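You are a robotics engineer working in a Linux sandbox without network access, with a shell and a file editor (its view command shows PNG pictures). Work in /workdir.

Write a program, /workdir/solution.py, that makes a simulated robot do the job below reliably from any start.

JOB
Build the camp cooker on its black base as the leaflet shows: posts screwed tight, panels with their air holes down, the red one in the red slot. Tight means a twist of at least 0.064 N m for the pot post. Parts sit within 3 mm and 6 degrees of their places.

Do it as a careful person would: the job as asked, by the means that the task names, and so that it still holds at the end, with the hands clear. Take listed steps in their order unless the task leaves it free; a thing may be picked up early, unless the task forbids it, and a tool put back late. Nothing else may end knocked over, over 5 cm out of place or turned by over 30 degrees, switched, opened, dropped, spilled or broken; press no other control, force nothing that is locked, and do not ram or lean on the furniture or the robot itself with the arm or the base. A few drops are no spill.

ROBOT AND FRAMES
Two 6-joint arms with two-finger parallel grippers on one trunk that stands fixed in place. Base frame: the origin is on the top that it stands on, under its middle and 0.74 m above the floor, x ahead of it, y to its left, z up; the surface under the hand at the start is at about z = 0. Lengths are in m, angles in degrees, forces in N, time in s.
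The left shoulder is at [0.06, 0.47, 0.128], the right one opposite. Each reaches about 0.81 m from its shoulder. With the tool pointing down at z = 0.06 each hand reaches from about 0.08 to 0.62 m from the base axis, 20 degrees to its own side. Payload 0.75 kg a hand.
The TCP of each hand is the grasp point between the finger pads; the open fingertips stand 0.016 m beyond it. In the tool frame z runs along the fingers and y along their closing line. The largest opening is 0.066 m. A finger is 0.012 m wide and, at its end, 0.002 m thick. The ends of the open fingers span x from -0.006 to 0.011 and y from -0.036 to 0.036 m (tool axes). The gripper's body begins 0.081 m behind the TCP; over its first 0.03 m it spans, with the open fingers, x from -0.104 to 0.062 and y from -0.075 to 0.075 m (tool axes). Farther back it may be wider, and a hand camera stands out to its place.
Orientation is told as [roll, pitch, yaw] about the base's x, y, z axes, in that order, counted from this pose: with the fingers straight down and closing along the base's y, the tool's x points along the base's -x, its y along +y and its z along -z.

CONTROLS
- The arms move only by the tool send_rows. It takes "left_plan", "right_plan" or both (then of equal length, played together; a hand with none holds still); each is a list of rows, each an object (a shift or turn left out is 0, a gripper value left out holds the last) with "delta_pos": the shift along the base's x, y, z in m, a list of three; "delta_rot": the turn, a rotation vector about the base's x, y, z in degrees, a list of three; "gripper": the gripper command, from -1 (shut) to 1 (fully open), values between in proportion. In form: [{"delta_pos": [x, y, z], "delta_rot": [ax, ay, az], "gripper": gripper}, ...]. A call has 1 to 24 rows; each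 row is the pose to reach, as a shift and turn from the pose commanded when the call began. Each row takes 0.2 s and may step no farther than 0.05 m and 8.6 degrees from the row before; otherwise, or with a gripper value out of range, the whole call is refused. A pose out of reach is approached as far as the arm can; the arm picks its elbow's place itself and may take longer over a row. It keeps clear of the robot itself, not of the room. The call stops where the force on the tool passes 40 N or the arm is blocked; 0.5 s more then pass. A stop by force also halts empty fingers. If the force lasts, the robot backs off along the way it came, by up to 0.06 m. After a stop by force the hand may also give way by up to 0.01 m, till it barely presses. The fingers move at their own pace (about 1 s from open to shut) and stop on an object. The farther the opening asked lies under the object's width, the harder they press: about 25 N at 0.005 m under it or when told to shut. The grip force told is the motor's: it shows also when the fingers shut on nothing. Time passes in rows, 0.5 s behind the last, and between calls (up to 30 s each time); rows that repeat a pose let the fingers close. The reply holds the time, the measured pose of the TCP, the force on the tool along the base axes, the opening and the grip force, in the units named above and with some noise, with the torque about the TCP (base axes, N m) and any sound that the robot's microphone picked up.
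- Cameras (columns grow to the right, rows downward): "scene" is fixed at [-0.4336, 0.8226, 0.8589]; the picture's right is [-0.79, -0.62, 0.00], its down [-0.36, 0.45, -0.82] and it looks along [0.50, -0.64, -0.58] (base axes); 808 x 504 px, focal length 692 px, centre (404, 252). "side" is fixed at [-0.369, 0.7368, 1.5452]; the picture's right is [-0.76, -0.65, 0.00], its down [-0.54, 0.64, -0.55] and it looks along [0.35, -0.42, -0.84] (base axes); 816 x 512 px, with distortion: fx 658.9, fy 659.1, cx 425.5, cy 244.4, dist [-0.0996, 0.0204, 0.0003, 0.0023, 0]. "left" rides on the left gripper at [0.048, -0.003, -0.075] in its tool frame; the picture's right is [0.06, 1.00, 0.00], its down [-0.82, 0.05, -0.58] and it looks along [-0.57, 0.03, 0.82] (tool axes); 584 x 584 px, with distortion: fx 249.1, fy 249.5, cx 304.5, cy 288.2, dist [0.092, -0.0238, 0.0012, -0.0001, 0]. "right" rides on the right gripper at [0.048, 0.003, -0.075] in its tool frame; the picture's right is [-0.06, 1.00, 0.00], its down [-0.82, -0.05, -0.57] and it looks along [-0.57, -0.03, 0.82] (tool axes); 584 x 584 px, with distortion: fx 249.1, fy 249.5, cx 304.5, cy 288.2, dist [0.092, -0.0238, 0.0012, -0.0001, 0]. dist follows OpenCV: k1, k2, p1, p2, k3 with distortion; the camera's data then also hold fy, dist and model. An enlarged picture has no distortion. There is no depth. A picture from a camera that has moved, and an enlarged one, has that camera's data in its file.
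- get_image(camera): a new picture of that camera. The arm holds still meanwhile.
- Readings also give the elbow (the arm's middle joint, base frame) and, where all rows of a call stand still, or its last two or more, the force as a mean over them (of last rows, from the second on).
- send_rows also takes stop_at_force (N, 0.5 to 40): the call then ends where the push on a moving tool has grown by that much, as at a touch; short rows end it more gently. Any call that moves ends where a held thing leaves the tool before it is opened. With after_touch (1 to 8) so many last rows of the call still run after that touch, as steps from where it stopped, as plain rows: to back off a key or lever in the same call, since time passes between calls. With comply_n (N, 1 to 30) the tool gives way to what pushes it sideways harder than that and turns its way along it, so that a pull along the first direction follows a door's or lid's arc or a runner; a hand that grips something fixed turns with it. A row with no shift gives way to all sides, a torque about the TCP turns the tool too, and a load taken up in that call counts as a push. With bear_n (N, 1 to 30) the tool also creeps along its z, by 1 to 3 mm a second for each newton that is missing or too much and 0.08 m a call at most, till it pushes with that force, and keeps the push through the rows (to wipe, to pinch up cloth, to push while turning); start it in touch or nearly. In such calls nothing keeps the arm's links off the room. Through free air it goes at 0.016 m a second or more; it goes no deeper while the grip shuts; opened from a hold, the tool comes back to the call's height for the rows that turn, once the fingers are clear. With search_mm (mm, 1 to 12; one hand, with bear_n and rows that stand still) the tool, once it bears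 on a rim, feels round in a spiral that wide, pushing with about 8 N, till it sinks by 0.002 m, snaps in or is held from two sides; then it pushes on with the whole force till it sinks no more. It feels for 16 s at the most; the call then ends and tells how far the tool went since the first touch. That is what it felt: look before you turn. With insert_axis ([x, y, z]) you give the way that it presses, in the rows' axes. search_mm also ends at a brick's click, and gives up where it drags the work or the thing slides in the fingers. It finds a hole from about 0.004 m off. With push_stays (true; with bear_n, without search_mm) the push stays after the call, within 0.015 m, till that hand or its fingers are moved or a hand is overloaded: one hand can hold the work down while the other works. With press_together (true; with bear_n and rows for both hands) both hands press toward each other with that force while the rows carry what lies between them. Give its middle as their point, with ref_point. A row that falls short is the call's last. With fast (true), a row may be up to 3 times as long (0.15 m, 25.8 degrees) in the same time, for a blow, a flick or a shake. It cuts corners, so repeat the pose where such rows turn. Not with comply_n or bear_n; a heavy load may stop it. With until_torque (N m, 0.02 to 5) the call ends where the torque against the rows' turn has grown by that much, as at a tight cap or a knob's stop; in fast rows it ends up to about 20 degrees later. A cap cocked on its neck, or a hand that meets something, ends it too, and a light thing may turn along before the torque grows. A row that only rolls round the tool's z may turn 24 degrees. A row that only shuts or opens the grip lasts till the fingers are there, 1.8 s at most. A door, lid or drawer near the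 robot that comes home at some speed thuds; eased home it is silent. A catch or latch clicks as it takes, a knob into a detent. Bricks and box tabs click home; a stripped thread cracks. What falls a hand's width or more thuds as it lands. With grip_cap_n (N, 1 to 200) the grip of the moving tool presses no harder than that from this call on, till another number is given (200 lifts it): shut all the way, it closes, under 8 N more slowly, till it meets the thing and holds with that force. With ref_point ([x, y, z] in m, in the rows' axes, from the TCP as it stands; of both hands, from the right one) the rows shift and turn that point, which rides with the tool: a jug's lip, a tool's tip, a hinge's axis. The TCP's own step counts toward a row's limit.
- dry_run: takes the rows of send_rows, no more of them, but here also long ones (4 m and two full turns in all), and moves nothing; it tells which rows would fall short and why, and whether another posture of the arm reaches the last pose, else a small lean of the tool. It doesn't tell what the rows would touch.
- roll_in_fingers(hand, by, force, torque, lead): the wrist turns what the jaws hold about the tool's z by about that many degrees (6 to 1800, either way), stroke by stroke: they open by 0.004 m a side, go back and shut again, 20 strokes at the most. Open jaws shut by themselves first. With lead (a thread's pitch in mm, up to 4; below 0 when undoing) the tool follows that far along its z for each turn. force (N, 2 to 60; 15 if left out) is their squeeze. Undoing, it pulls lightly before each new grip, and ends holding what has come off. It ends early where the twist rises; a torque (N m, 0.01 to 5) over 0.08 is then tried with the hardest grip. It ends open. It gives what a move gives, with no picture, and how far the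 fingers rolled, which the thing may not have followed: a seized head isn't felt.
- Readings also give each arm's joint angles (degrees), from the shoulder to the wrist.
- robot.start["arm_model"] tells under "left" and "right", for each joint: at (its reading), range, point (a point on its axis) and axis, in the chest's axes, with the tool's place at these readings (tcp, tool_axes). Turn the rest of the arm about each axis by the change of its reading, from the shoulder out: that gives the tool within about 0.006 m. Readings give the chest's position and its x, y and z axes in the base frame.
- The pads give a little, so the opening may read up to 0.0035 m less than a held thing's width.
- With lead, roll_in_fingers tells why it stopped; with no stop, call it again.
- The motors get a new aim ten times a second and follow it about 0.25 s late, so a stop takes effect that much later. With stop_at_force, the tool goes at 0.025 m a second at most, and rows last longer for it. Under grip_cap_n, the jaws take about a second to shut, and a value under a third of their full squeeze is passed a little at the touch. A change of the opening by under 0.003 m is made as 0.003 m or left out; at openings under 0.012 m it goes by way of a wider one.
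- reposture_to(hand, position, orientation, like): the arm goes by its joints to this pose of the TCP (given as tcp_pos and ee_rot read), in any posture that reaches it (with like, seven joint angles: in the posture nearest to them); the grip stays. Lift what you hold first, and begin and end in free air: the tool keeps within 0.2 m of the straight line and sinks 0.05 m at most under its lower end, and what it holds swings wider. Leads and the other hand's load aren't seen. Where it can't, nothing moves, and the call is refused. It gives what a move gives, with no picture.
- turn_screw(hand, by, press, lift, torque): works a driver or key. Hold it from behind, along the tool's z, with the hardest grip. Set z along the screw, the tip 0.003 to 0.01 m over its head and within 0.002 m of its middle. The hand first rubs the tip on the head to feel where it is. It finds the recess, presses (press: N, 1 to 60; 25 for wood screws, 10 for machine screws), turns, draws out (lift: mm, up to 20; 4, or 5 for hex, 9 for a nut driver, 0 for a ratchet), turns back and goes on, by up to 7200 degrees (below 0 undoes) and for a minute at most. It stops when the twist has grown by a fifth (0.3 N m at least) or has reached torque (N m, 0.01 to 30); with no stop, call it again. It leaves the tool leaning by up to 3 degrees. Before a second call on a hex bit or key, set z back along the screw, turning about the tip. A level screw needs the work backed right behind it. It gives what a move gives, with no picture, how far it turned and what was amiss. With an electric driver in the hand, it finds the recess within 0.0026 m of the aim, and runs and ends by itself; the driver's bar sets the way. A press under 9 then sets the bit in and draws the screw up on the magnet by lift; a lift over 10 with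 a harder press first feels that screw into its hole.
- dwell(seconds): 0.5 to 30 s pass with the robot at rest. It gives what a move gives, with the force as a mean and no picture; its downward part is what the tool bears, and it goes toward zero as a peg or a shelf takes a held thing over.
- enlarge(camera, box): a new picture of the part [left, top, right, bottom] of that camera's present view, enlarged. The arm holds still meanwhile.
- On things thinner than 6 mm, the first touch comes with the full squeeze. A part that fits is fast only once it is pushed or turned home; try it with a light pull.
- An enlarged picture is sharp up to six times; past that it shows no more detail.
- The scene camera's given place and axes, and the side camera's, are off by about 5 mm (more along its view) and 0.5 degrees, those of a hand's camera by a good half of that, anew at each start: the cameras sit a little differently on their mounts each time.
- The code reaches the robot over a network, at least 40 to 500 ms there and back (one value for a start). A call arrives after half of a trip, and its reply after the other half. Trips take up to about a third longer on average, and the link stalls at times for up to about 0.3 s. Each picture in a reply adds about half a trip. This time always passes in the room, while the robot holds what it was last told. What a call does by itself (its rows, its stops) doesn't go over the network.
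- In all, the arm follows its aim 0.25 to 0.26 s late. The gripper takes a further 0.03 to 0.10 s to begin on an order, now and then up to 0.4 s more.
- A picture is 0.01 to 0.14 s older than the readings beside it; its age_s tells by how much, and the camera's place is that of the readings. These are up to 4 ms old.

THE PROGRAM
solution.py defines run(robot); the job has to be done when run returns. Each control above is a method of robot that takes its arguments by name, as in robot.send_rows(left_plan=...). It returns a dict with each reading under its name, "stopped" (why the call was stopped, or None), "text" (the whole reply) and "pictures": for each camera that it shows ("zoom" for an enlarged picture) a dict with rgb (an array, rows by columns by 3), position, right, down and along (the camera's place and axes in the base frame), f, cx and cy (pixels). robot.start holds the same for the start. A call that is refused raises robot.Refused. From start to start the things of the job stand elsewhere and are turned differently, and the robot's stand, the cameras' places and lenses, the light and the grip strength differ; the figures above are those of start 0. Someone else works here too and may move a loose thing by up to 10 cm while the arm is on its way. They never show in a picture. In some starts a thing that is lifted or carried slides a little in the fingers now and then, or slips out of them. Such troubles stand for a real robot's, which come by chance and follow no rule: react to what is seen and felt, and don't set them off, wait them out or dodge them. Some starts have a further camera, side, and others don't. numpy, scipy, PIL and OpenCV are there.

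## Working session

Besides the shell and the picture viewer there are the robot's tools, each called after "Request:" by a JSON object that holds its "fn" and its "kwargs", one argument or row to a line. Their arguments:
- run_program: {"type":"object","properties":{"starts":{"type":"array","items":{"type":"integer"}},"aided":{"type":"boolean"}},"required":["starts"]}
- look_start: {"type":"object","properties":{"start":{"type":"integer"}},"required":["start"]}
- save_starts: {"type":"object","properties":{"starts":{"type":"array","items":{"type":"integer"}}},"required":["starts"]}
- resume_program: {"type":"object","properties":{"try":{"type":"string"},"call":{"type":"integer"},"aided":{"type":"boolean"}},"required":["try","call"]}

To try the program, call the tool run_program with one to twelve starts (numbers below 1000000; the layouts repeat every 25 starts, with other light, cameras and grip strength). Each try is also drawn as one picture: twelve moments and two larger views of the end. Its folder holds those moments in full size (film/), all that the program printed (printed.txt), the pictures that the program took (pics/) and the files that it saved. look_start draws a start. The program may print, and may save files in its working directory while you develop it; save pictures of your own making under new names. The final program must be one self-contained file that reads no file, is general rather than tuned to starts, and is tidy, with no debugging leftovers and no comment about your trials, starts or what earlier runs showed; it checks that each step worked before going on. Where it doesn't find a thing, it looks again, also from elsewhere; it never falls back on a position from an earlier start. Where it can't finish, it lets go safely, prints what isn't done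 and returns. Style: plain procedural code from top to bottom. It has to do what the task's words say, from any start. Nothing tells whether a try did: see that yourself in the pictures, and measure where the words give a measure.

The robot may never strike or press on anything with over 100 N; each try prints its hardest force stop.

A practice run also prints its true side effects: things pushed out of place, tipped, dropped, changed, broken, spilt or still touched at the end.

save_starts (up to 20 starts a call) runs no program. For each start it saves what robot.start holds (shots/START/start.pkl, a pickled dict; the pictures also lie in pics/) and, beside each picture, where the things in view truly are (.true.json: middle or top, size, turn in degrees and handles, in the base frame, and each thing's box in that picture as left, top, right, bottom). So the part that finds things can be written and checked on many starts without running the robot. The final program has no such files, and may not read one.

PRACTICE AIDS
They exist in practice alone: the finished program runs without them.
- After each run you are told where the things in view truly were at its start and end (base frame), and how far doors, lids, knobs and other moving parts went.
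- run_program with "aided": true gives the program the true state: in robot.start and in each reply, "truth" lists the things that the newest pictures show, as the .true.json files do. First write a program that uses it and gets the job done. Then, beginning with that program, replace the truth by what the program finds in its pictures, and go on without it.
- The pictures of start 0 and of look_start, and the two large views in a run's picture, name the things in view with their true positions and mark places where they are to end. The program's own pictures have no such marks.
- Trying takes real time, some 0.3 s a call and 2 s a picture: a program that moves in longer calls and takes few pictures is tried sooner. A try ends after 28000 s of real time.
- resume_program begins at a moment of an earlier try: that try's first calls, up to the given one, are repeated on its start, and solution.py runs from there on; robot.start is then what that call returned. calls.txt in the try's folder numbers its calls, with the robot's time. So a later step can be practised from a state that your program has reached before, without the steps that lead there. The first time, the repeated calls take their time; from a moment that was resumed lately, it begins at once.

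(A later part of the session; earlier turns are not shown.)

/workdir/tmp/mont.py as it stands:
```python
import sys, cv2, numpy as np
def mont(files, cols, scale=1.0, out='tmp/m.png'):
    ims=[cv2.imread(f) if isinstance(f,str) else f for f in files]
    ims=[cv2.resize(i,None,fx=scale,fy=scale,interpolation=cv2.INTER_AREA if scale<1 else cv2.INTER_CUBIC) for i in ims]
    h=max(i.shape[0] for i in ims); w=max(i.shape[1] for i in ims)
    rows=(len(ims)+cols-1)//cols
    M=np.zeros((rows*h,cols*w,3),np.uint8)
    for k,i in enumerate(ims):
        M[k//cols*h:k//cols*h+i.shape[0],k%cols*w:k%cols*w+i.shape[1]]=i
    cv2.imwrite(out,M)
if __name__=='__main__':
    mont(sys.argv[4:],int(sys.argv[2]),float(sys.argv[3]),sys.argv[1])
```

```bash
cd /workdir && cat src/30_see.py src/40_cal.py && cat dev/build.sh dev/wrap.py dev/e3.py
```

```text
# ---------------------------------------------------------------- shapes
# An edge sample is a row: point (3), direction (3), and which side is brighter (+1, -1, or 0 for either).


def line(start, end, count, bright=0):
    start, end = np.array(start, float), np.array(end, float)
    points = start + (end - start) * ((np.arange(count) + 0.5) / count)[:, None]
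    return np.c_[points, np.tile(unit(end - start), (count, 1)), np.full(count, bright)]


def circle(radius, z, count, centre=(0, 0), bright=0):
    a = 2 * np.pi * (np.arange(count) + 0.5) / count
    return np.c_[centre[0] + radius * np.cos(a), centre[1] + radius * np.sin(a), np.full(count, z),
                 -np.sin(a), np.cos(a), np.zeros(count), np.full(count, bright)]


def moved(pose, edges):
    return np.c_[apply(pose, edges[:, :3]), edges[:, 3:6] @ pose[:3, :3].T, edges[:, 6]]


def flanks(low, high, eye, count):
    """The two outline lines of a cone, given by (radius, z) at its ends, as seen from the eye."""
    radius_at_eye = low[0] + (high[0] - low[0]) * (eye[2] - low[1]) / (high[1] - low[1])
    cosine = radius_at_eye / (np.hypot(eye[0], eye[1]) + 1e-9)
    if abs(cosine) >= 0.97:
        return np.zeros((0, 7))
    angles = bearing(eye) + np.array([1, -1]) * np.arccos(cosine)
    return np.concatenate([line(*[(r * np.cos(a), r * np.sin(a), z) for r, z in (low, high)], count) for a in angles])


def behind_hull(planes, points, eye):
    """Which points a convex solid hides from the eye."""
    height, rate = points @ planes[:, :3].T + planes[:, 3], (eye - points) @ planes[:, :3].T
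    crossing = -height / np.where(np.abs(rate) < 1e-12, 1e-12, rate)
    enters = np.where(rate < 0, crossing, 0).max(1)
    leaves = np.where(rate >= 0, crossing, 1).min(1)
    return np.maximum(enters, 0.004) < leaves


def behind_lathe(profile, points, eye):
    """Which points a surface of revolution, given as (radius, z) corners, hides from the eye."""
    ray = eye - points
    hidden = np.zeros(len(points), bool)
    for (r0, z0), (r1, z1) in zip(profile[:-1], profile[1:]):
        if abs(z1 - z0) < 1e-9:
            t = (z0 - points[:, 2]) / (ray[:, 2] + 1e-12)
            radius = norm(points[:, :2] + t[:, None] * ray[:, :2], axis=1)
            hidden |= (t > 0.004) & (t < 1) & (radius > min(r0, r1)) & (radius < max(r0, r1))
            continue
        slope = (r1 - r0) / (z1 - z0)
        radius, growth = r0 + slope * (points[:, 2] - z0), slope * ray[:, 2]
        a = (ray[:, :2] ** 2).sum(1) - growth ** 2 + 1e-15
        b = (points[:, :2] * ray[:, :2]).sum(1) - radius * growth
        square = b * b - a * ((points[:, :2] ** 2).sum(1) - radius ** 2)
        for side in (1, -1):
            t = (-b + side * np.sqrt(np.abs(square))) / a
            z = points[:, 2] + t * ray[:, 2]
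            hidden |= (square > 1e-13) & (t > 0.004) & (t < 1) & (z > min(z0, z1)) & (z < max(z0, z1))
    return hidden


def shape(name, edges, profile=(), cones=(), hulls=()):
    """A thing's marked edges, the cones whose outline shows, and the solids that hide what lies behind."""
    return SimpleNamespace(name=name, edges=np.concatenate(edges), profile=np.array(profile) * MM,
                           cones=np.array(cones) * MM, hulls=[np.unique(ConvexHull(h).equations.round(7), axis=0) for h in hulls])


def hidden_by(thing, pose, points, eye):
    points, eye = apply(inv(pose), points), apply(inv(pose), eye)
    hidden = behind_lathe(thing.profile, points, eye)
    for planes in thing.hulls:
        hidden |= behind_hull(planes, points, eye)
    return hidden


def own_edges(thing, eye):
    """The edge samples of a thing that show from an eye given in the thing's frame."""
    outline = [flanks(low, high, eye, max(3, int((high[1] - low[1]) / 0.003))) for low, high in thing.cones]
    edges = np.concatenate([thing.edges] + outline)
    return edges[~hidden_by(thing, np.eye(4), edges[:, :3], eye)]


def finger_shape(side):
    """One finger, its pad at y = 0."""
    def at(*corners):
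        return np.array(corners) * [MM, side * MM, MM]
    edges = [line(*at((7.5, 0.22, 16.63), (-1.0, 0.18, 16.59)), 10, -side),
             line(*at((8.29, 3.12, 16), (17.0, 21.3, -26.7)), 15, side),
             line(*at((-1.54, 0.18, 16.59), (-25.16, 6.82, -47.8)), 18, -side)]
    wedge = at((11.5, -1, 17.5), (-2.5, -1, 17.5), (11.5, 4, 17.5), (-2.5, 4, 17.5),
               (26, 2, -45), (-29, 2, -55), (22, 30, -42), (-29, 30, -55))
    root = at((29, 2, -45), (29, 38, -45), (36, 2, -56), (36, 38, -56), (-29, 2, -50), (-29, 38, -50),
              (25, 2, -80), (25, 60, -80), (-29, 2, -80), (-29, 60, -80))
    return shape("finger", edges, hulls=[wedge, root])


def base_shape():
    """The base, its red slot toward -x: the bright tops of the slots, the pan's seat and the studs."""
    edges = [circle(0.03400, 0.0149, 48, bright=-1), circle(0.03685, 0.0149, 48, bright=1)]
    for k in range(6):
        slot = [line((x, -0.037, 0.022), (x, 0.037, 0.022), 14, bright)
                for x, bright in ((0.07234, -1), (0.07463, 1), (0.08139, -1), (0.08362, 1))]
        if k != 3:
            slot += [line((0.074, side * y, 0.022), (0.083, side * y, 0.022), 3, side * bright)
                     for y, bright in ((0.04057, 1), (0.04186, -1)) for side in (1, -1)]
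        edges.append(moved(spin(k * 60 * DEG), np.concatenate(slot)))
    edges += [circle(0.002, 0.019, 8, spin(k * 120 * DEG)[:2, 0] * STUD_RADIUS, 1) for k in range(3)]
    return shape("base", edges)


STUD_RADIUS = 0.047
SLOT_RADIUS = 0.078
PLATE = 0.012
FINGERS = {side: finger_shape(side) for side in (1, -1)}
BASE = base_shape()

#PARTS

# ---------------------------------------------------------------- seeing


def pixels(view, points):
    """Picture coordinates of points given in the camera's frame."""
    depth = np.maximum(points[..., 2], 1e-3)
    x, y = points[..., 0] / depth, points[..., 1] / depth
    if view.dist is not None:
        k1, k2, p1, p2, k3 = view.dist
        r = np.minimum(x * x + y * y, 3.0)
        grow = 1 + r * (k1 + r * (k2 + r * k3))
        x, y = x * grow + 2 * p1 * x * y + p2 * (r + 2 * x * x), y * grow + p1 * (r + 2 * y * y) + 2 * p2 * x * y
    return np.stack([view.fx * x + view.cx, view.fy * y + view.cy], -1)


def in_picture(view, spots, margin=4):
    return np.all((spots > margin) & (spots < np.array(view.image.shape[1::-1]) - 1 - margin), axis=-1)


def sample(image, spots, border=cv2.BORDER_CONSTANT):
    spots = np.clip(spots, -9999, 9999).astype(np.float32)
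    return cv2.remap(image, spots[..., 0], spots[..., 1], cv2.INTER_LINEAR, borderMode=border)


def make_view(arm, picture):
    exact = solve_joints(arm, reported_camera(picture) @ inv(arm.mount), arm.joints, nominal=True)
    arm.joints = arm.joints if exact is None else exact
    view = SimpleNamespace(
        arm=arm, joints=arm.joints.copy(), opening=arm.opening, slopes={},
        image=cv2.GaussianBlur(picture["rgb"].astype(np.float32), (0, 0), 0.7), dist=picture.get("dist"),
        fx=picture["f"], fy=picture.get("fy", picture["f"]), cx=picture["cx"] - 0.5, cy=picture["cy"] - 0.5)
    place_view(view)
    return view


def place_view(view):
    view.tool = true_tool(view.arm, view.joints)
    view.camera = view.tool @ true_mount(view.arm)


def look(arm, points=None, margin=12):
    """A picture from the hand's camera, enlarged round the points if they are given."""
    if points is not None:
        spots = pixels(arm.lens, apply(inv(true_tool(arm) @ true_mount(arm)), points))
        size = arm.lens.image.shape[0]
        low, high = np.clip(spots.min(0) - margin, 0, size), np.clip(spots.max(0) + margin, 0, size)
        half = max((high - low).max() / 2, size / 11)
        if half < 0.45 * size:
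            centre = np.clip((low + high) / 2, half, size - half)
            box = np.r_[centre - half, centre + half].tolist()
            return make_view(arm, cell.robot.enlarge(camera=arm.hand, box=box)["pictures"]["zoom"])
    return make_view(arm, cell.robot.get_image(camera=arm.hand)["pictures"][arm.hand])


def in_the_way(view, points, but=None):
    """Which world points are hidden by the fingers, by what they hold or by what is built."""
    things = [(FINGERS[side], view.tool @ shift(y=side * view.opening / 2)) for side in (1, -1)] + cell.built
    if view.arm.held is not None:
        things.append((view.arm.held.thing, view.tool @ view.arm.held.pose))
    hidden = np.zeros(len(points), bool)
    for thing, pose in things:
        if but is None or thing is not but[0] or norm(pose[:3, 3] - but[1][:3, 3]) > 0.03:
            hidden |= hidden_by(thing, pose, points, view.camera[:3, 3])
    return hidden


def showing(view, thing, pose):
    """The edge samples of a thing at this pose that the view should show."""
    edges = own_edges(thing, apply(inv(pose), view.camera[:3, 3]))
    points = apply(pose, edges[:, :3])
    seen = in_picture(view, pixels(view, apply(inv(view.camera), points)))
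    if thing.name != "finger":
        seen &= ~in_the_way(view, points, (thing, pose))
    return edges[seen]


def edge_spots(view, poses, edges):
    """Places and normals in the picture of edge samples, for one pose or a stack of poses."""
    to_camera = inv(view.camera) @ poses
    axes = np.swapaxes(to_camera[..., :3, :3], -1, -2)
    points = edges[:, :3] @ axes + to_camera[..., None, :3, 3]
    spots = pixels(view, points)
    along = unit(pixels(view, points + 1e-4 * edges[:, 3:6] @ axes) - spots)
    return spots, np.stack([along[..., 1], -along[..., 0]], -1)


def nearest_edges(view, spots, normals, bright, reach):
    """How far along each normal the picture has an edge; NaN where it has none."""
    steps = np.arange(-reach - 1, reach + 1.01, 0.5)
    across = spots[:, None] + steps[:, None] * normals[:, None]
    along = (normals[:, ::-1] * [-1.5, 1.5])[:, None]
    profile = sum(sample(view.image, across + k * along, cv2.BORDER_REPLICATE) for k in (-1, 0, 1)) / 3
    change, steps = profile[:, 2:] - profile[:, :-2], steps[1:-1]
    strength = np.sqrt((change ** 2).mean(2)) * (bright[:, None] * change.mean(2) >= 0)
    before, here, after = strength[:, :-2], strength[:, 1:-1], strength[:, 2:]
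    merit = ((here >= after) & (here > before) & (here > 2.5)) * np.sqrt(here) * np.exp(-1.4 * (steps[1:-1] / reach) ** 2)
    best = np.arange(len(spots)), merit.argmax(1)
    refined = 0.25 * (before[best] - after[best]) / np.minimum(before[best] - 2 * here[best] + after[best], -1e-6)
    return np.where(merit[best] > 0, steps[1:-1][best[1]] + refined, np.nan)


def fit_pose(views, thing, pose, doubt, reaches=(8, 5, 3, 2), prior=None):
    """Draws a thing's edges onto those in the views. doubt is the spread round the prior, in the thing's axes."""
    prior = pose if prior is None else prior
    x, information = untwist(inv(prior) @ pose), np.diag(doubt ** -2.0)
    misses, expected = np.zeros(0), 0
    for reach in reaches:
        pose, matches, expected = prior @ twist(x), [], 0
        for view in views:
            edges = showing(view, thing, pose)
            expected += len(edges)
            if len(edges):
                spots, normals = edge_spots(view, pose, edges)
                offsets = nearest_edges(view, spots, normals, edges[:, 6], reach)
                found = np.isfinite(offsets)
                matches.append((view, edges[found, :3], (spots + offsets[:, None] * normals)[found], normals[found]))
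        if sum(len(match[1]) for match in matches) < 6:
            return SimpleNamespace(pose=pose, share=0.0, count=0, covariance=np.diag(doubt ** 2))

        def errors(y):
            return np.concatenate([((pixels(view, apply(inv(view.camera) @ prior @ twist(y), points)) - goals) * normals).sum(1)
                                   for view, points, goals, normals in matches])
        misses, slopes = jacobian(errors, x)
        step = np.zeros(6)
        for scale in np.geomspace(reach, max(0.5, reach / 6), 6):
            weights = 1 / (1 + ((misses + slopes @ step) / scale) ** 2) ** 2
            information = slopes.T @ (slopes * weights[:, None]) + np.diag(doubt ** -2.0)
            step = -np.linalg.solve(information, slopes.T @ (weights * misses) + x / doubt ** 2)
        x, misses = x + step, misses + slopes @ step
    count = int((np.abs(misses) < 1.2).sum())
    return SimpleNamespace(pose=prior @ twist(x), share=count / expected, count=count, covariance=inv(information))


def slope_map(view, blur):
    """Per pixel, the colour slope of the channel that changes most, levelled off toward length one."""
    if blur not in view.slopes:
        image = cv2.GaussianBlur(view.image, (0, 0), blur)
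        dx, dy = cv2.Sobel(image, cv2.CV_32F, 1, 0) * blur / 8, cv2.Sobel(image, cv2.CV_32F, 0, 1) * blur / 8
        channel = (dx * dx + dy * dy).argmax(2)[..., None]
        slope = np.dstack([np.take_along_axis(d, channel, 2) for d in (dx, dy)])
        view.slopes[blur] = slope / (norm(slope, axis=2, keepdims=True) + 5)
    return view.slopes[blur]


def agreement(view, poses, edges, blur):
    """For each of a stack of poses, how well the picture's slopes cross the edges (0 to 1)."""
    spots, normals = edge_spots(view, poses, edges)
    slopes = sample(slope_map(view, blur), spots)
    crossing = (slopes * normals).sum(-1)
    either = np.abs(crossing) - np.abs((slopes * normals[..., ::-1] * [1, -1]).sum(-1))
    return np.where(edges[:, 6] == 0, either, crossing * edges[:, 6]).mean(-1)


def search_pose(views, thing, pose, span, blur=1.5, tries=2000):
    """The pose within the span, in the thing's axes, whose edges agree best with the views."""
    shown = [(view, showing(view, thing, pose)) for view in views]
    shown = [(view, edges[::len(edges) // 130 + 1]) for view, edges in shown if len(edges)]
    dice = np.random.default_rng(0)
    trials = np.r_[np.zeros((1, 6)), dice.uniform(-1, 1, (tries, 6)) * span]
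    for scatter in (0.2, 0.12, 0.07, 0.04, 0.02, 0.0):
        poses = np.tile(np.eye(4), (len(trials), 1, 1))
        poses[:, :3, :3], poses[:, :3, 3] = Rotation.from_rotvec(trials[:, 3:]).as_matrix(), trials[:, :3]
        merit = sum((len(edges) * agreement(view, pose @ poses, edges, blur) for view, edges in shown), np.zeros(len(trials)))
        best = trials[np.argsort(-merit, kind="stable")[:15]]
        trials = np.r_[best, np.repeat(best, 30, 0) + dice.normal(size=(450, 6)) * span * scatter]
    return pose @ twist(best[0])


# ---------------------------------------------------------------- calibration


def recalibrate(arm):
    """Fits the arm's unknowns to all its sightings of the base and of its own fingers."""
    def errors(unknowns):
        mount = true_mount(arm, unknowns)
        parts = [unknowns / UNKNOWN_SPREAD]
        if arm.mount_seen is not None:
            parts.append(arm.mount_seen.weight @ untwist(inv(arm.mount_seen.pose) @ arm.mount @ inv(mount)))
        for seen in arm.sightings:
            camera = true_tool(arm, seen.joints, unknowns, seen.torques) @ mount
            miss = seen.weight @ untwist(inv(seen.base) @ inv(camera) @ cell.base)
            parts.append(miss / (1 + miss @ miss / 30) ** 0.25)
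        return np.concatenate(parts)
    for _ in range(12):
        values, slopes = jacobian(errors, arm.unknowns)
        step = np.linalg.lstsq(slopes, values, rcond=None)[0]
        arm.unknowns = arm.unknowns - step
        if np.abs(step).max() < 1e-4:
            break


def weight_of(fit, floor):
    return np.linalg.cholesky(inv(fit.covariance + np.diag(floor ** 2))).T


def calibrate_mount(arm):
    """Finds how the camera sits on the hand from the fingers at two openings."""
    views = []
    for width in (0.03, WIDEST):
        set_opening(arm, width)
        set_opening(arm, width)
        view = look(arm, apply(true_tool(arm), [(0, y, z) for y in (-0.04, 0.04) for z in (-0.015, 0.03)]))
        view.camera = arm.mount
        edges = [moved(shift(y=side * width / 2), FINGERS[side].edges) for side in (1, -1)]
        views.append((view, shape("finger", edges)))
    pose, doubt = np.eye(4), spread(3, 0.25)
    for view, fingers in views:
        if view is views[0][0]:
            pose = search_pose([view], fingers, pose, spread(8, 6, 9, 0, 0, 0), blur=3)
        fit = fit_pose([view], fingers, pose, doubt, prior=np.eye(4))
        pose = fit.pose
        if fit.share > 0.6:
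            arm.mount_seen = SimpleNamespace(pose=fit.pose, weight=weight_of(fit, spread(0.15, 0.02)))
    if arm.mount_seen is None:
        raise Trouble("the %s camera does not show its fingers" % arm.hand)
    recalibrate(arm)


def top_view(view, centre, z, half, step=MM):
    """The picture as it would look from straight above on the plane at height z; rows run along x."""
    offsets = np.arange(-half, half + step / 2, step)
    x, y = np.meshgrid(centre[0] + offsets, centre[1] + offsets, indexing="ij")
    points = np.stack([x, y, np.full_like(x, z)], -1)
    return sample(view.image, pixels(view, apply(inv(view.camera), points))), points


def find_base(view):
    """The base anywhere under the camera, as this view's uncalibrated place has it; None if it is not there."""
    image, points = top_view(view, view.tool[:2, 3], MAT + 0.02, 0.3)
    ridges = cv2.morphologyEx(image.max(2), cv2.MORPH_TOPHAT, np.ones((7, 7), np.uint8))
    ridges = cv2.GaussianBlur(ridges / (ridges + 25), (0, 0), 1.5)
    candidates = []
    for angle in np.arange(-30, 30, 3) * DEG:
        pattern = np.zeros((201, 201), np.float32)
        marks = np.round(apply(spin(angle), BASE.edges[:, :3]) / MM).astype(int) + 100
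        pattern[marks[:, 0], marks[:, 1]] = 1
        match = cv2.matchTemplate(ridges, cv2.GaussianBlur(pattern, (0, 0), 2.5), cv2.TM_CCOEFF)
        _, merit, _, (column, row) = cv2.minMaxLoc(match)
        candidates.append((merit, angle, row + 100, column + 100))
    _, angle, row, column = max(candidates)
    pose = shift(*points[row, column, :2], MAT) @ spin(angle)
    pose = search_pose([view], BASE, pose, spread(8, 8, 16, 8, 8, 4), tries=6000)
    redness = []
    for k in range(6):
        slot = apply(pose @ spin(k * 60 * DEG), line((-SLOT_RADIUS, -0.03, 0.02), (-SLOT_RADIUS, 0.03, 0.02), 20)[:, :3])
        colour = sample(view.image, pixels(view, apply(inv(view.camera), slot))[None])[0].mean(0)
        redness.append((colour[0] - colour[1]) / (colour[0] + 20))
    pose = pose @ spin(np.argmax(redness) * 60 * DEG)
    fit = fit_pose([view], BASE, pose, spread(10, 4), reaches=(4, 3, 2, 2))
    return fit if fit.share > 0.6 and fit.count > 150 and max(redness) > 0.25 else None


def note_sighting(view, fit):
    arm = view.arm
    arm.sightings.append(SimpleNamespace(joints=view.joints, torques=weight_torques(arm, view.joints),
                                         base=inv(view.camera) @ fit.pose, weight=weight_of(fit, spread(0.12, 0.04))))
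    recalibrate(arm)
    place_view(view)


def base_outline():
    return apply(cell.base, circle(0.092, 0.02, 12)[:, :3])


def viewpoint(target, heading, distance, lean=0.0, bank=0.0):
    """A hand pose from which the target shows in the middle of the picture's free half."""
    pose = hand_pose((0, 0, 0), heading, lean, bank)
    return shift(*(target - apply(pose, [0.048 - 0.1 * distance, 0, distance - 0.075]))) @ pose


def locate_base(arm):
    """Looks for the base from above, and sets the world frame by it if that is not yet done."""
    side = np.sign(arm.shoulder[1])
    first = np.array([0.33, 0.0, MAT]) if cell.base is None else cell.base[:3, 3]
    for offset in ((0, 0), (0.03, 0.08 * side), (-0.06, 0), (0.06, 0), (0, -0.08 * side), (0, 0.18 * side)):
        target = first + np.r_[offset, 0]
        poses = [viewpoint(target, bearing(target - arm.shoulder), 0.32, lean * DEG) for lean in (0, 10, 20, 30)]
        poses = [pose for pose in poses if posture(arm, pose) is not None]
        if not poses:
            continue
        travel(arm, poses[0])
        view = look(arm)
        fit = find_base(view)
        if fit is not None:
            if cell.base is None:
                middle = apply(fit.pose, [0, 0, 0.02])
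                cell.base = shift(middle[0], middle[1], MAT) @ spin(bearing(fit.pose[:3, 0]))
            return note_sighting(view, fit)
    raise Trouble("the base was not found")


def calibrate_arm(arm):
    """Sights the base from several postures to learn where the hand really is."""
    calibrate_mount(arm)
    locate_base(arm)
    centre = apply(cell.base, [0, 0, 0.02])
    outward, side = bearing(centre - arm.shoulder), np.sign(arm.shoulder[1])
    for heading, distance, lean, bank in ((0, 0.26, 15, 0), (50, 0.25, 5, 12), (110, 0.26, 0, 20), (40, 0.36, 35, 0),
                                          (-25, 0.36, 40, 0), (-50, 0.25, 10, -14), (-110, 0.26, -5, -20), (0, 0.23, 22, 0)):
        pose = viewpoint(centre, outward + side * heading * DEG, distance, lean * DEG, side * bank * DEG)
        if posture(arm, pose) is None:
            continue
        travel(arm, pose)
        view = look(arm, base_outline(), margin=25 if len(arm.sightings) < 4 else 8)
        guess = search_pose([view], BASE, cell.base, spread(14, 14, 10, 3, 3, 3) / len(arm.sightings) ** 0.5, blur=2, tries=4000)
        fit = fit_pose([view], BASE, guess, spread(10, 4), reaches=(5, 3, 2, 2))
        if fit.share > 0.6:
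            note_sighting(view, fit)
    if len(arm.sightings) < 5:
        raise Trouble("the %s camera saw too little of the base" % arm.hand)


def park(arm):
    side = np.sign(arm.shoulder[1])
    here = true_tool(arm)
    travel(arm, hand_pose((0.30, 0.30 * side, max(0.2, min(here[2, 3], 0.26))), -side * 30 * DEG))


def begin(robot):
    cell.robot, cell.base, cell.built = robot, None, []
    cell.left, cell.right = cell.arms = [new_arm(robot.start, hand) for hand in ("left", "right")]
    take_reading(robot.start)
    for arm in cell.arms:
        arm.lens = make_view(arm, robot.start["pictures"][arm.hand])


#!/bin/bash
# usage: build.sh [experiment]  -> solution.py
cd /workdir
python3 - "$@" <<'P'
import sys,glob,os
parts=sorted(glob.glob('src/[0-9]*.py'))
t=''.join(open(f).read() for f in parts)
t=t.replace('#PARTS\n',open('src/parts.py').read() if os.path.exists('src/parts.py') else '')
open('dev/core.py','w').write(t)
if len(sys.argv)>1: t+='\n'+open('dev/wrap.py').read()+open(sys.argv[1]).read()
open('solution.py','w').write(t.rstrip()+'\n')
P
python3 -c "import ast;ast.parse(open('/workdir/solution.py').read())"
# ======== development wrapper
import pickle, time, os, traceback
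np.set_printoptions(precision=2,suppress=True,linewidth=220)
S6=np.array([1e3,1e3,1e3,57.296,57.296,57.296])
LOG=[]; TRUTH={}; NFIT=[0]; DEV=SimpleNamespace(draw=True,save=True,nview=0)
class Proxy:
    def __init__(s,r): s._r=r; s.start=r.start; s.Refused=r.Refused; s.n=0; s.truth=r.start.get('truth')
    def __getattr__(s,name):
        def f(**k):
            r=getattr(s._r,name)(**k); s.n+=1
            if r.get('truth') is not None: s.truth=r['truth']
            LOG.append(dict(n=s.n,name=name,args=k,r={a:b for a,b in r.items() if a!='pictures'}))
            ex=[t for t in r['text'].split('\n') if t.split(':')[0] not in r and 'times;' not in t and t!='taken']
            if ex or r['stopped']: print(f'   [{s.n} {name}]',r['stopped'],ex)
            return r
        return f
def truth(name,near=None):
    T=[t for t in cell.robot.truth or [] if name in t['name']]
    if near is not None: T=sorted(T,key=lambda t:norm(np.array(t['centre'])-near))[:1]
    return [(t['centre'],t['yaw'],t['tilt']) for t in T]
def packview(v): return dict(hand=v.arm.hand,joints=v.joints,opening=v.opening,dist=v.dist,fx=v.fx,fy=v.fy,cx=v.cx,cy=v.cy,tool=v.tool,camera=v.camera,id=v.id,held=None if v.arm.held is None else (v.arm.held.thing.name,v.arm.held.pose))
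VIEWS={}; FITS=[]
_mv=make_view
def make_view(arm,picture):
    v=_mv(arm,picture); DEV.nview+=1; v.id=DEV.nview; v.rgb=picture['rgb']; v.call=cell.robot.n; VIEWS[v.id]=dict(packview(v),call=v.call,truth=cell.robot.truth,base=cell.base,built=[(t.name,p) for t,p in cell.built])
    if DEV.save: cv2.imwrite(f'v{v.id:03d}.png',picture['rgb'][:,:,::-1])
    return v
def overlay(v,thing,pose,img=None,col=(0,255,0)):
    img=v.rgb[:,:,::-1].copy() if img is None else img; E=showing(v,thing,pose)
    if len(E):
        for u in edge_spots(v,pose,E)[0]: cv2.circle(img,(int(u[0]*16),int(u[1]*16)),18,col,-1,cv2.LINE_AA,4)
    return img
_fp=fit_pose
def fit_pose(views,thing,pose,doubt,reaches=(8,5,3,2),prior=None,**k):
    f=_fp(views,thing,pose,doubt,reaches,prior,**k); NFIT[0]+=1
    FITS.append(dict(n=NFIT[0],views=[packview(v) for v in views],thing=thing.name,pose0=pose,prior=prior,doubt=doubt,pose=f.pose,share=f.share,count=f.count,built=[(t.name,p) for t,p in cell.built]))
    if DEV.draw: print(f'      fit{NFIT[0]} c{cell.robot.n} v{[v.id for v in views]} {thing.name} share {f.share:.2f} n {f.count} at',f.pose[:3,3]*1e3,f'tilt {tilt_of(f.pose)/DEG:.1f} d',gap(pose if prior is None else prior,f.pose)*S6)
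    return f
def dev_run(robot,body):
    t0=time.time(); c0=time.process_time()
    try: body(Proxy(robot))
    except Exception: traceback.print_exc(file=__import__('sys').stdout)
    print('real',round(time.time()-t0),'cpu',round(time.process_time()-c0))
    pickle.dump(dict(log=LOG,views=VIEWS,fits=FITS,extra=getattr(DEV,'extra',None),start={a:b for a,b in robot.start.items() if a!='pictures'}),open('log.pkl','wb'))
def body(robot):
    begin(robot); rng=np.random.default_rng(1); DEV.extra=[]
    park(cell.left)
    for arm in (cell.right,cell.left):
        calibrate_arm(arm)
        u=arm.unknowns; print(arm.hand,'stand',u[:6]*S6,'zero',u[6:12]/DEG,'sag',u[12:18]/DEG,'mount',u[18:]*S6,'finger',untwist(inv(arm.mount_seen.pose))*S6)
        for s in arm.sightings: print('   res',untwist(inv(s.base)@inv(true_tool(arm,s.joints)@true_mount(arm))@cell.base)*S6)
        p=apply(cell.base,[0,0.06 if arm.hand=='left' else 0,0.12])
        travel(arm,hand_pose(p,bearing(p-arm.shoulder),10*DEG))
        a0=arm.aim.copy()
        for i in range(60):
            n=(1,3,6)[i//20]
            goal=a0+np.clip(arm.aim-a0+rng.normal(size=6)*STICTION*rng.choice([0.5,1.5]),-3*STICTION,3*STICTION)
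            send_aims(arm,[arm.aim+(goal-arm.aim)*(k+1)/n for k in range(n)])
            q1=arm.joints.copy()
            take_reading(robot.dwell(seconds=0.7))
            DEV.extra.append((arm.hand,n,arm.aim.copy(),q1,arm.joints.copy()))
        park(arm)
def run(robot): dev_run(robot,body)
```

```bash
cd /workdir && P=runs/005_start0/pics; python3 tmp/mont.py tmp/m.png 3 0.9 $P/031_zoom.png $P/037_zoom.png $P/043_zoom.png $P/049_zoom.png $P/055_zoom.png $P/079_zoom.png; ls $P | head -100; cat dev/vis0.py | head -120; cat runs/007_start1/printed.txt | head -80
```

```text
000_left.json
000_left.png
000_right.json
000_right.png
000_scene.json
000_scene.png
000_side.json
000_side.png
003_right.json
003_right.png
004_zoom.json
004_zoom.png
005_zoom.json
005_zoom.png
006_zoom.json
006_zoom.png
007_zoom.json
007_zoom.png
010_right.json
010_right.png
011_zoom.json
011_zoom.png
012_zoom.json
012_zoom.png
013_zoom.json
013_zoom.png
014_zoom.json
014_zoom.png
016_right.json
016_right.png
017_zoom.json
017_zoom.png
018_zoom.json
018_zoom.png
019_zoom.json
019_zoom.png
020_zoom.json
020_zoom.png
023_right.json
023_right.png
024_zoom.json
024_zoom.png
025_zoom.json
025_zoom.png
026_zoom.json
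026_zoom.png
027_zoom.json
027_zoom.png
030_right.json
030_right.png
031_zoom.json
031_zoom.png
036_right.json
036_right.png
037_zoom.json
037_zoom.png
042_right.json
042_right.png
043_zoom.json
043_zoom.png
048_right.json
048_right.png
049_zoom.json
049_zoom.png
054_right.json
054_right.png
055_zoom.json
055_zoom.png
061_left.json
061_left.png
062_zoom.json
062_zoom.png
066_left.json
066_left.png
067_zoom.json
067_zoom.png
072_left.json
072_left.png
073_zoom.json
073_zoom.png
078_left.json
078_left.png
079_zoom.json
079_zoom.png
import numpy as np, cv2, json, glob, pickle, sys
from scipy.spatial.transform import Rotation as Rot
from scipy.optimize import least_squares
sys.path.insert(0,'/workdir/tmp')
from mont import mont
def load(f):
    p=json.load(open(f[:-4]+'.json')); p={k:(np.array(v) if isinstance(v,list) else v) for k,v in p.items()}
    p['rgb']=cv2.imread(f)[:,:,::-1].copy(); p['file']=f
    return p
def frame(R=None,p=(0,0,0)):
    T=np.eye(4); T[:3,3]=p
    if R is not None: T[:3,:3]=R
    return T
def twist(x): return frame(Rot.from_rotvec(x[3:6]).as_matrix(),x[:3])
def untwist(T): return np.r_[T[:3,3],Rot.from_matrix(T[:3,:3]).as_rotvec()]
def apply(T,P): return np.asarray(P)@T[:3,:3].T+T[:3,3]
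inv=np.linalg.inv
def camT(p):
    u,_,v=np.linalg.svd(np.c_[p['right'],p['down'],p['along']])
    return frame(u@v,p['position'])
def pix(p,Pc):
    x=Pc[...,0]/Pc[...,2]; y=Pc[...,1]/Pc[...,2]
    if p.get('dist') is not None:
        k1,k2,p1,p2,k3=p['dist']; r=x*x+y*y; s=1+k1*r+k2*r*r+k3*r**3
        x,y=x*s+2*p1*x*y+p2*(r+2*x*x),y*s+p1*(r+2*y*y)+2*p2*x*y
    return np.stack([p['f']*x+p['cx']-.5,p.get('fy',p['f'])*y+p['cy']-.5],-1)
def ray(p,uv):
    K=np.array([[p['f'],0,p['cx']-.5],[0,p.get('fy',p['f']),p['cy']-.5],[0,0,1]])
    n=cv2.undistortPoints(np.array(uv,float).reshape(-1,1,2),K,p.get('dist')).reshape(-1,2)
    return np.c_[n,np.ones(len(n))]
def onplane(p,uv,z,T=None):
    T=camT(p) if T is None else T
    d=ray(p,uv)@T[:3,:3].T
    return T[:3,3]+d*((z-T[2,3])/d[:,2])[:,None]
def ortho(p,c,z,half,res,T=None):
    T=camT(p) if T is None else T
    g=np.arange(-half,half,res); X,Y=np.meshgrid(g,g,indexing='ij')
    P=np.stack([c[0]-X,c[1]-Y,np.full_like(X,z)],-1)
    uv=pix(p,apply(inv(T),P)).astype(np.float32)
    return cv2.remap(p['rgb'],uv[...,0],uv[...,1],cv2.INTER_LINEAR)
def edges_at(p,uv,n,reach,sign=None,floor=3.):
    if 'f32' not in p: p['f32']=cv2.GaussianBlur(p['rgb'].astype(np.float32),(0,0),0.7)
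    s=np.arange(-reach-1,reach+1.01,.5); t=np.c_[-n[:,1],n[:,0]]
    prof=0
    for o in(-1.5,0,1.5):
        g=(uv[:,None]+s[None,:,None]*n[:,None]+o*t[:,None]).astype(np.float32)
        prof=prof+cv2.remap(p['f32'],g[...,0],g[...,1],cv2.INTER_LINEAR,borderMode=cv2.BORDER_REPLICATE)/3
    g=prof[:,2:]-prof[:,:-2]; s=s[1:-1]
    m=np.sqrt((g*g).mean(2))
    if sign is not None: m=np.where((sign[:,None]*g.mean(2)>=0),m,0)
    pk=(m[:,1:-1]>=m[:,2:])&(m[:,1:-1]>m[:,:-2])&(m[:,1:-1]>floor)
    sc=pk*np.sqrt(m[:,1:-1])*np.exp(-.5*(s[1:-1]/(.6*reach))**2)
    k=sc.argmax(1)+1; i=np.arange(len(k))
    a,b,c=m[i,k-1],m[i,k],m[i,k+1]
    off=s[k]+.25*(a-c)/np.minimum(a-2*b+c,-1e-6)
    H,W=p['rgb'].shape[:2]
    ok=(sc.max(1)>0)&(uv[:,0]>3)&(uv[:,1]>3)&(uv[:,0]<W-4)&(uv[:,1]<H-4)
    return np.where(ok,off,0),ok,b
def line(a,b,n,sign=0):
    a=np.array(a,float);b=np.array(b,float); t=((np.arange(n)+.5)/n)[:,None]
    return np.c_[a+(b-a)*t,np.tile((b-a)/np.linalg.norm(b-a),(n,1)),np.full(n,sign)]
def circle(r,z,n,c=(0,0),sign=0,a0=0,a1=360):
    a=np.radians(a0+(a1-a0)*(np.arange(n)+.5)/n)
    return np.c_[c[0]+r*np.cos(a),c[1]+r*np.sin(a),np.full(n,z),-np.sin(a),np.cos(a),0*a,np.full(n,sign)]
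def Rz(a): return Rot.from_euler('z',a,degrees=True).as_matrix()
def moved(T,E): return np.c_[apply(T,E[:,:3]),E[:,3:6]@T[:3,:3].T,E[:,6:]]
def project_edges(p,T,E):
    Pc=apply(T,E[:,:3]); uv=pix(p,Pc); t=pix(p,Pc+1e-4*E[:,3:6]@T[:3,:3].T)-uv
    t/=np.linalg.norm(t,axis=1,keepdims=True)+1e-12
    return uv,np.c_[t[:,1],-t[:,0]]
def draw(p,uv,col=(0,255,0),img=None,k=1):
    if img is None: img=cv2.resize(p['rgb'][:,:,::-1],None,fx=k,fy=k,interpolation=cv2.INTER_CUBIC)
    for u in uv:
        if np.all(np.abs(u)<3000): cv2.circle(img,(int(((u[0]+.5)*k-.5)*16),int(((u[1]+.5)*k-.5)*16)),14,col,-1,cv2.LINE_AA,4)
    return img
def bundle(groups,shape,names,x0,Ts,reaches=(8,5,3,2),prior=None,verbose=True):
    """groups: lists of pictures from one place; Ts: object->camera; shape(dict,eye)->edges"""
    x0=dict(x0); Ts=list(Ts)
    for reach in reaches:
        obs=[]
        for gi,(G,T) in enumerate(zip(groups,Ts)):
            eye=inv(T)[:3,3]; E=shape(x0,eye)
            for p in G:
                uv,n=project_edges(p,T,E)
                off,ok,_=edges_at(p,uv,n,max(2,int(round(reach*p['f']/500))),E[:,6])
                if E.shape[1]>7: ok&=E[:,7]>0
                if 'mask' in p:
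                    u=np.clip(uv.round().astype(int),0,583); ok&=~p['mask'][u[:,1],u[:,0]]
                obs.append((gi,p,ok,(uv+off[:,None]*n)[ok],n[ok],eye))
        def res(v):
            d=dict(x0); d.update({k:x0[k]+v[i]*1e-3 for i,k in enumerate(names)}); out=[]; c={}
            for gi,p,ok,q,n,eye in obs:
                if gi not in c: c[gi]=apply(Ts[gi]@twist(v[len(names)+6*gi:][:6]*[1e-3,1e-3,1e-3,1e-2,1e-2,1e-2]),shape(d,eye)[:,:3])
                out.append(((pix(p,c[gi][ok])-q)*n).sum(1))
            return np.concatenate(out+[v[:len(names)]*.2,v[len(names):]*(.05 if prior is None else np.tile(prior,len(Ts)))])
        r=least_squares(res,np.zeros(len(names)+6*len(Ts)),loss='cauchy',f_scale=max(.4,reach/5),max_nfev=15)
        v=r.x
        for i,k in enumerate(names): x0[k]+=v[i]*1e-3
        Ts=[T@twist(v[len(names)+6*g:][:6]*[1e-3,1e-3,1e-3,1e-2,1e-2,1e-2]) for g,T in enumerate(Ts)]
        if verbose: print(reach,len(r.fun),'mad',np.median(abs(r.fun)).round(3),'inl',(abs(r.fun)<1).mean().round(2))
    return x0,Ts
def grads(p,sig):
    key=('g',sig)
    if key not in p:
        im=cv2.GaussianBlur(p['rgb'].astype(np.float32).max(2),(0,0),sig)
        gx=cv2.Sobel(im,cv2.CV_32F,1,0)/8*sig; gy=cv2.Sobel(im,cv2.CV_32F,0,1)/8*sig
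        m=np.hypot(gx,gy)+6
        p[key]=np.dstack([gx/m,gy/m])
    return p[key]
def score(p,Ts,E,sig):
    G=grads(p,sig); Ts=np.array(Ts)
    Pc=np.einsum('bij,nj->bni',Ts[:,:3,:3],E[:,:3])+Ts[:,None,:3,3]
    uv=pix(p,Pc); t=pix(p,Pc+1e-4*np.einsum('bij,nj->bni',Ts[:,:3,:3],E[:,3:6]))-uv
    t/=np.linalg.norm(t,axis=2,keepdims=True)+1e-12
    u=uv.astype(np.float32); g=cv2.remap(G,u[...,0],u[...,1],cv2.INTER_LINEAR)
    d=g[...,0]*t[...,1]-g[...,1]*t[...,0]
    return np.where(E[:,6]==0,abs(d),d*E[:,6]).mean(1)
def coarse(p,T,E,span,sig=1.5,n=3000,rounds=4,seed=0):
    rng=np.random.default_rng(seed); span=np.array(span,float); X=rng.uniform(-1,1,(n,6))*span
    for k in range(rounds):
      fit1 c7 v[3] finger share 0.91 n 72 at [2.42 1.53 1.71] tilt 0.1 d [ 2.42  1.53  1.71  0.02 -0.07 -0.34]
      fit2 c7 v[4] finger share 0.98 n 60 at [2.91 1.57 0.47] tilt 0.1 d [ 2.91  1.57  0.47  0.05 -0.04 -0.27]
      fit3 c9 v[5] base share 1.00 n 389 at [337.97 -67.86  11.85] tilt 2.0 d [-0.11  0.06  0.62  0.91  0.85  0.2 ]
      fit4 c11 v[6] base share 0.98 n 474 at [328.58 -71.96  11.48] tilt 2.1 d [ 0.28 -0.14  0.54  0.38 -0.01 -0.02]
      fit5 c13 v[7] base share 1.00 n 512 at [332.36 -66.87   8.46] tilt 1.1 d [-0.12 -0.44  1.15 -0.97  0.12 -0.24]
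      fit6 c15 v[8] base share 0.99 n 511 at [333.91 -72.64  11.42] tilt 2.0 d [-0.08 -0.22  0.21  0.03  0.24 -0.17]
      fit7 c17 v[9] base share 0.98 n 506 at [329.31 -72.5    6.9 ] tilt 1.6 d [-0.19 -0.84  0.73 -0.39  0.02  0.03]
      fit8 c19 v[10] base share 1.00 n 467 at [324.89 -73.69   4.22] tilt 1.3 d [ 0.14  0.06 -0.06  0.56 -0.31 -0.15]
      fit9 c21 v[11] base share 1.00 n 477 at [329.66 -72.13   9.25] tilt 0.2 d [ 0.11 -0.18  0.29 -0.32 -0.13 -0.17]
right stand [ 23.63 -36.1   -3.09   1.14  -0.88   1.49] zero [ 3.35  0.96 -1.42 -0.4  -2.54  4.38] sag [-0.    0.02  0.48 -0.07  0.38  0.  ] mount [-2.64 -1.72 -0.57  0.08  0.5   0.32] finger [-2.9  -1.58 -0.46 -0.05  0.04  0.27]
   res [-0.08 -0.4  -1.08 -0.21  0.08 -0.14]
   res [-0.15 -0.03 -0.25 -0.04 -0.06 -0.05]
   res [ 0.12 -0.04 -0.01  0.26 -0.09  0.15]
   res [ 0.2  -0.45  0.57 -0.28  0.2   0.18]
   res [ 2.56  0.34  3.83  0.03 -0.85 -0.03]
   res [-0.23  0.24 -0.12  0.08 -0.01  0.02]
      fit10 c149 v[12] finger share 0.96 n 76 at [-0.56  1.14  1.87] tilt 0.1 d [-0.56  1.14  1.87  0.06  0.07  0.01]
      fit11 c149 v[13] finger share 0.98 n 64 at [0.01 1.12 0.63] tilt 0.2 d [ 0.01  1.12  0.63  0.06  0.17 -0.05]
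      fit12 c151 v[14] base share 0.99 n 510 at [331.11 -63.91  11.96] tilt 1.3 d [-0.08  0.15 -0.54  0.17 -0.05 -0.15]
      fit13 c153 v[15] base share 1.00 n 499 at [330.07 -65.1    8.24] tilt 1.6 d [ 0.18 -0.21 -0.27 -1.09 -0.05 -0.37]
      fit14 c155 v[16] base share 0.98 n 505 at [326.71 -69.83   7.32] tilt 0.9 d [ 0.36 -0.16 -0.39  0.11 -0.13 -0.09]
      fit15 c157 v[17] base share 0.89 n 459 at [335.03 -73.09  18.31] tilt 1.8 d [ 0.08  0.7   1.54 -0.49 -0.16  0.2 ]
      fit16 c159 v[18] base share 0.97 n 480 at [329.3  -71.62   8.53] tilt 0.2 d [ 0.21 -0.2  -0.03 -0.26 -0.53  0.08]
left stand [-33.63 -37.65  -2.13   0.56  -0.37   3.1 ] zero [-0.3  -1.43 -0.54 -0.98  1.47  5.15] sag [ 0.    0.09  0.23  0.05 -0.83  0.  ] mount [ 0.03 -1.23 -0.58 -0.04 -0.2   0.05] finger [-0.01 -1.12 -0.63 -0.06 -0.17  0.05]
   res [-0.12 -0.13 -0.18  0.04  0.17  0.04]
   res [ 0.36  0.28 -0.13 -0.16  0.17 -0.  ]
   res [-0.4  -0.2   0.39  0.65  0.05  0.27]
   res [-0.24 -0.93 -0.77 -0.34 -0.35  0.22]
   res [-0.07  0.06  0.19 -0.07  0.02 -0.  ]
real 290 cpu 6
```

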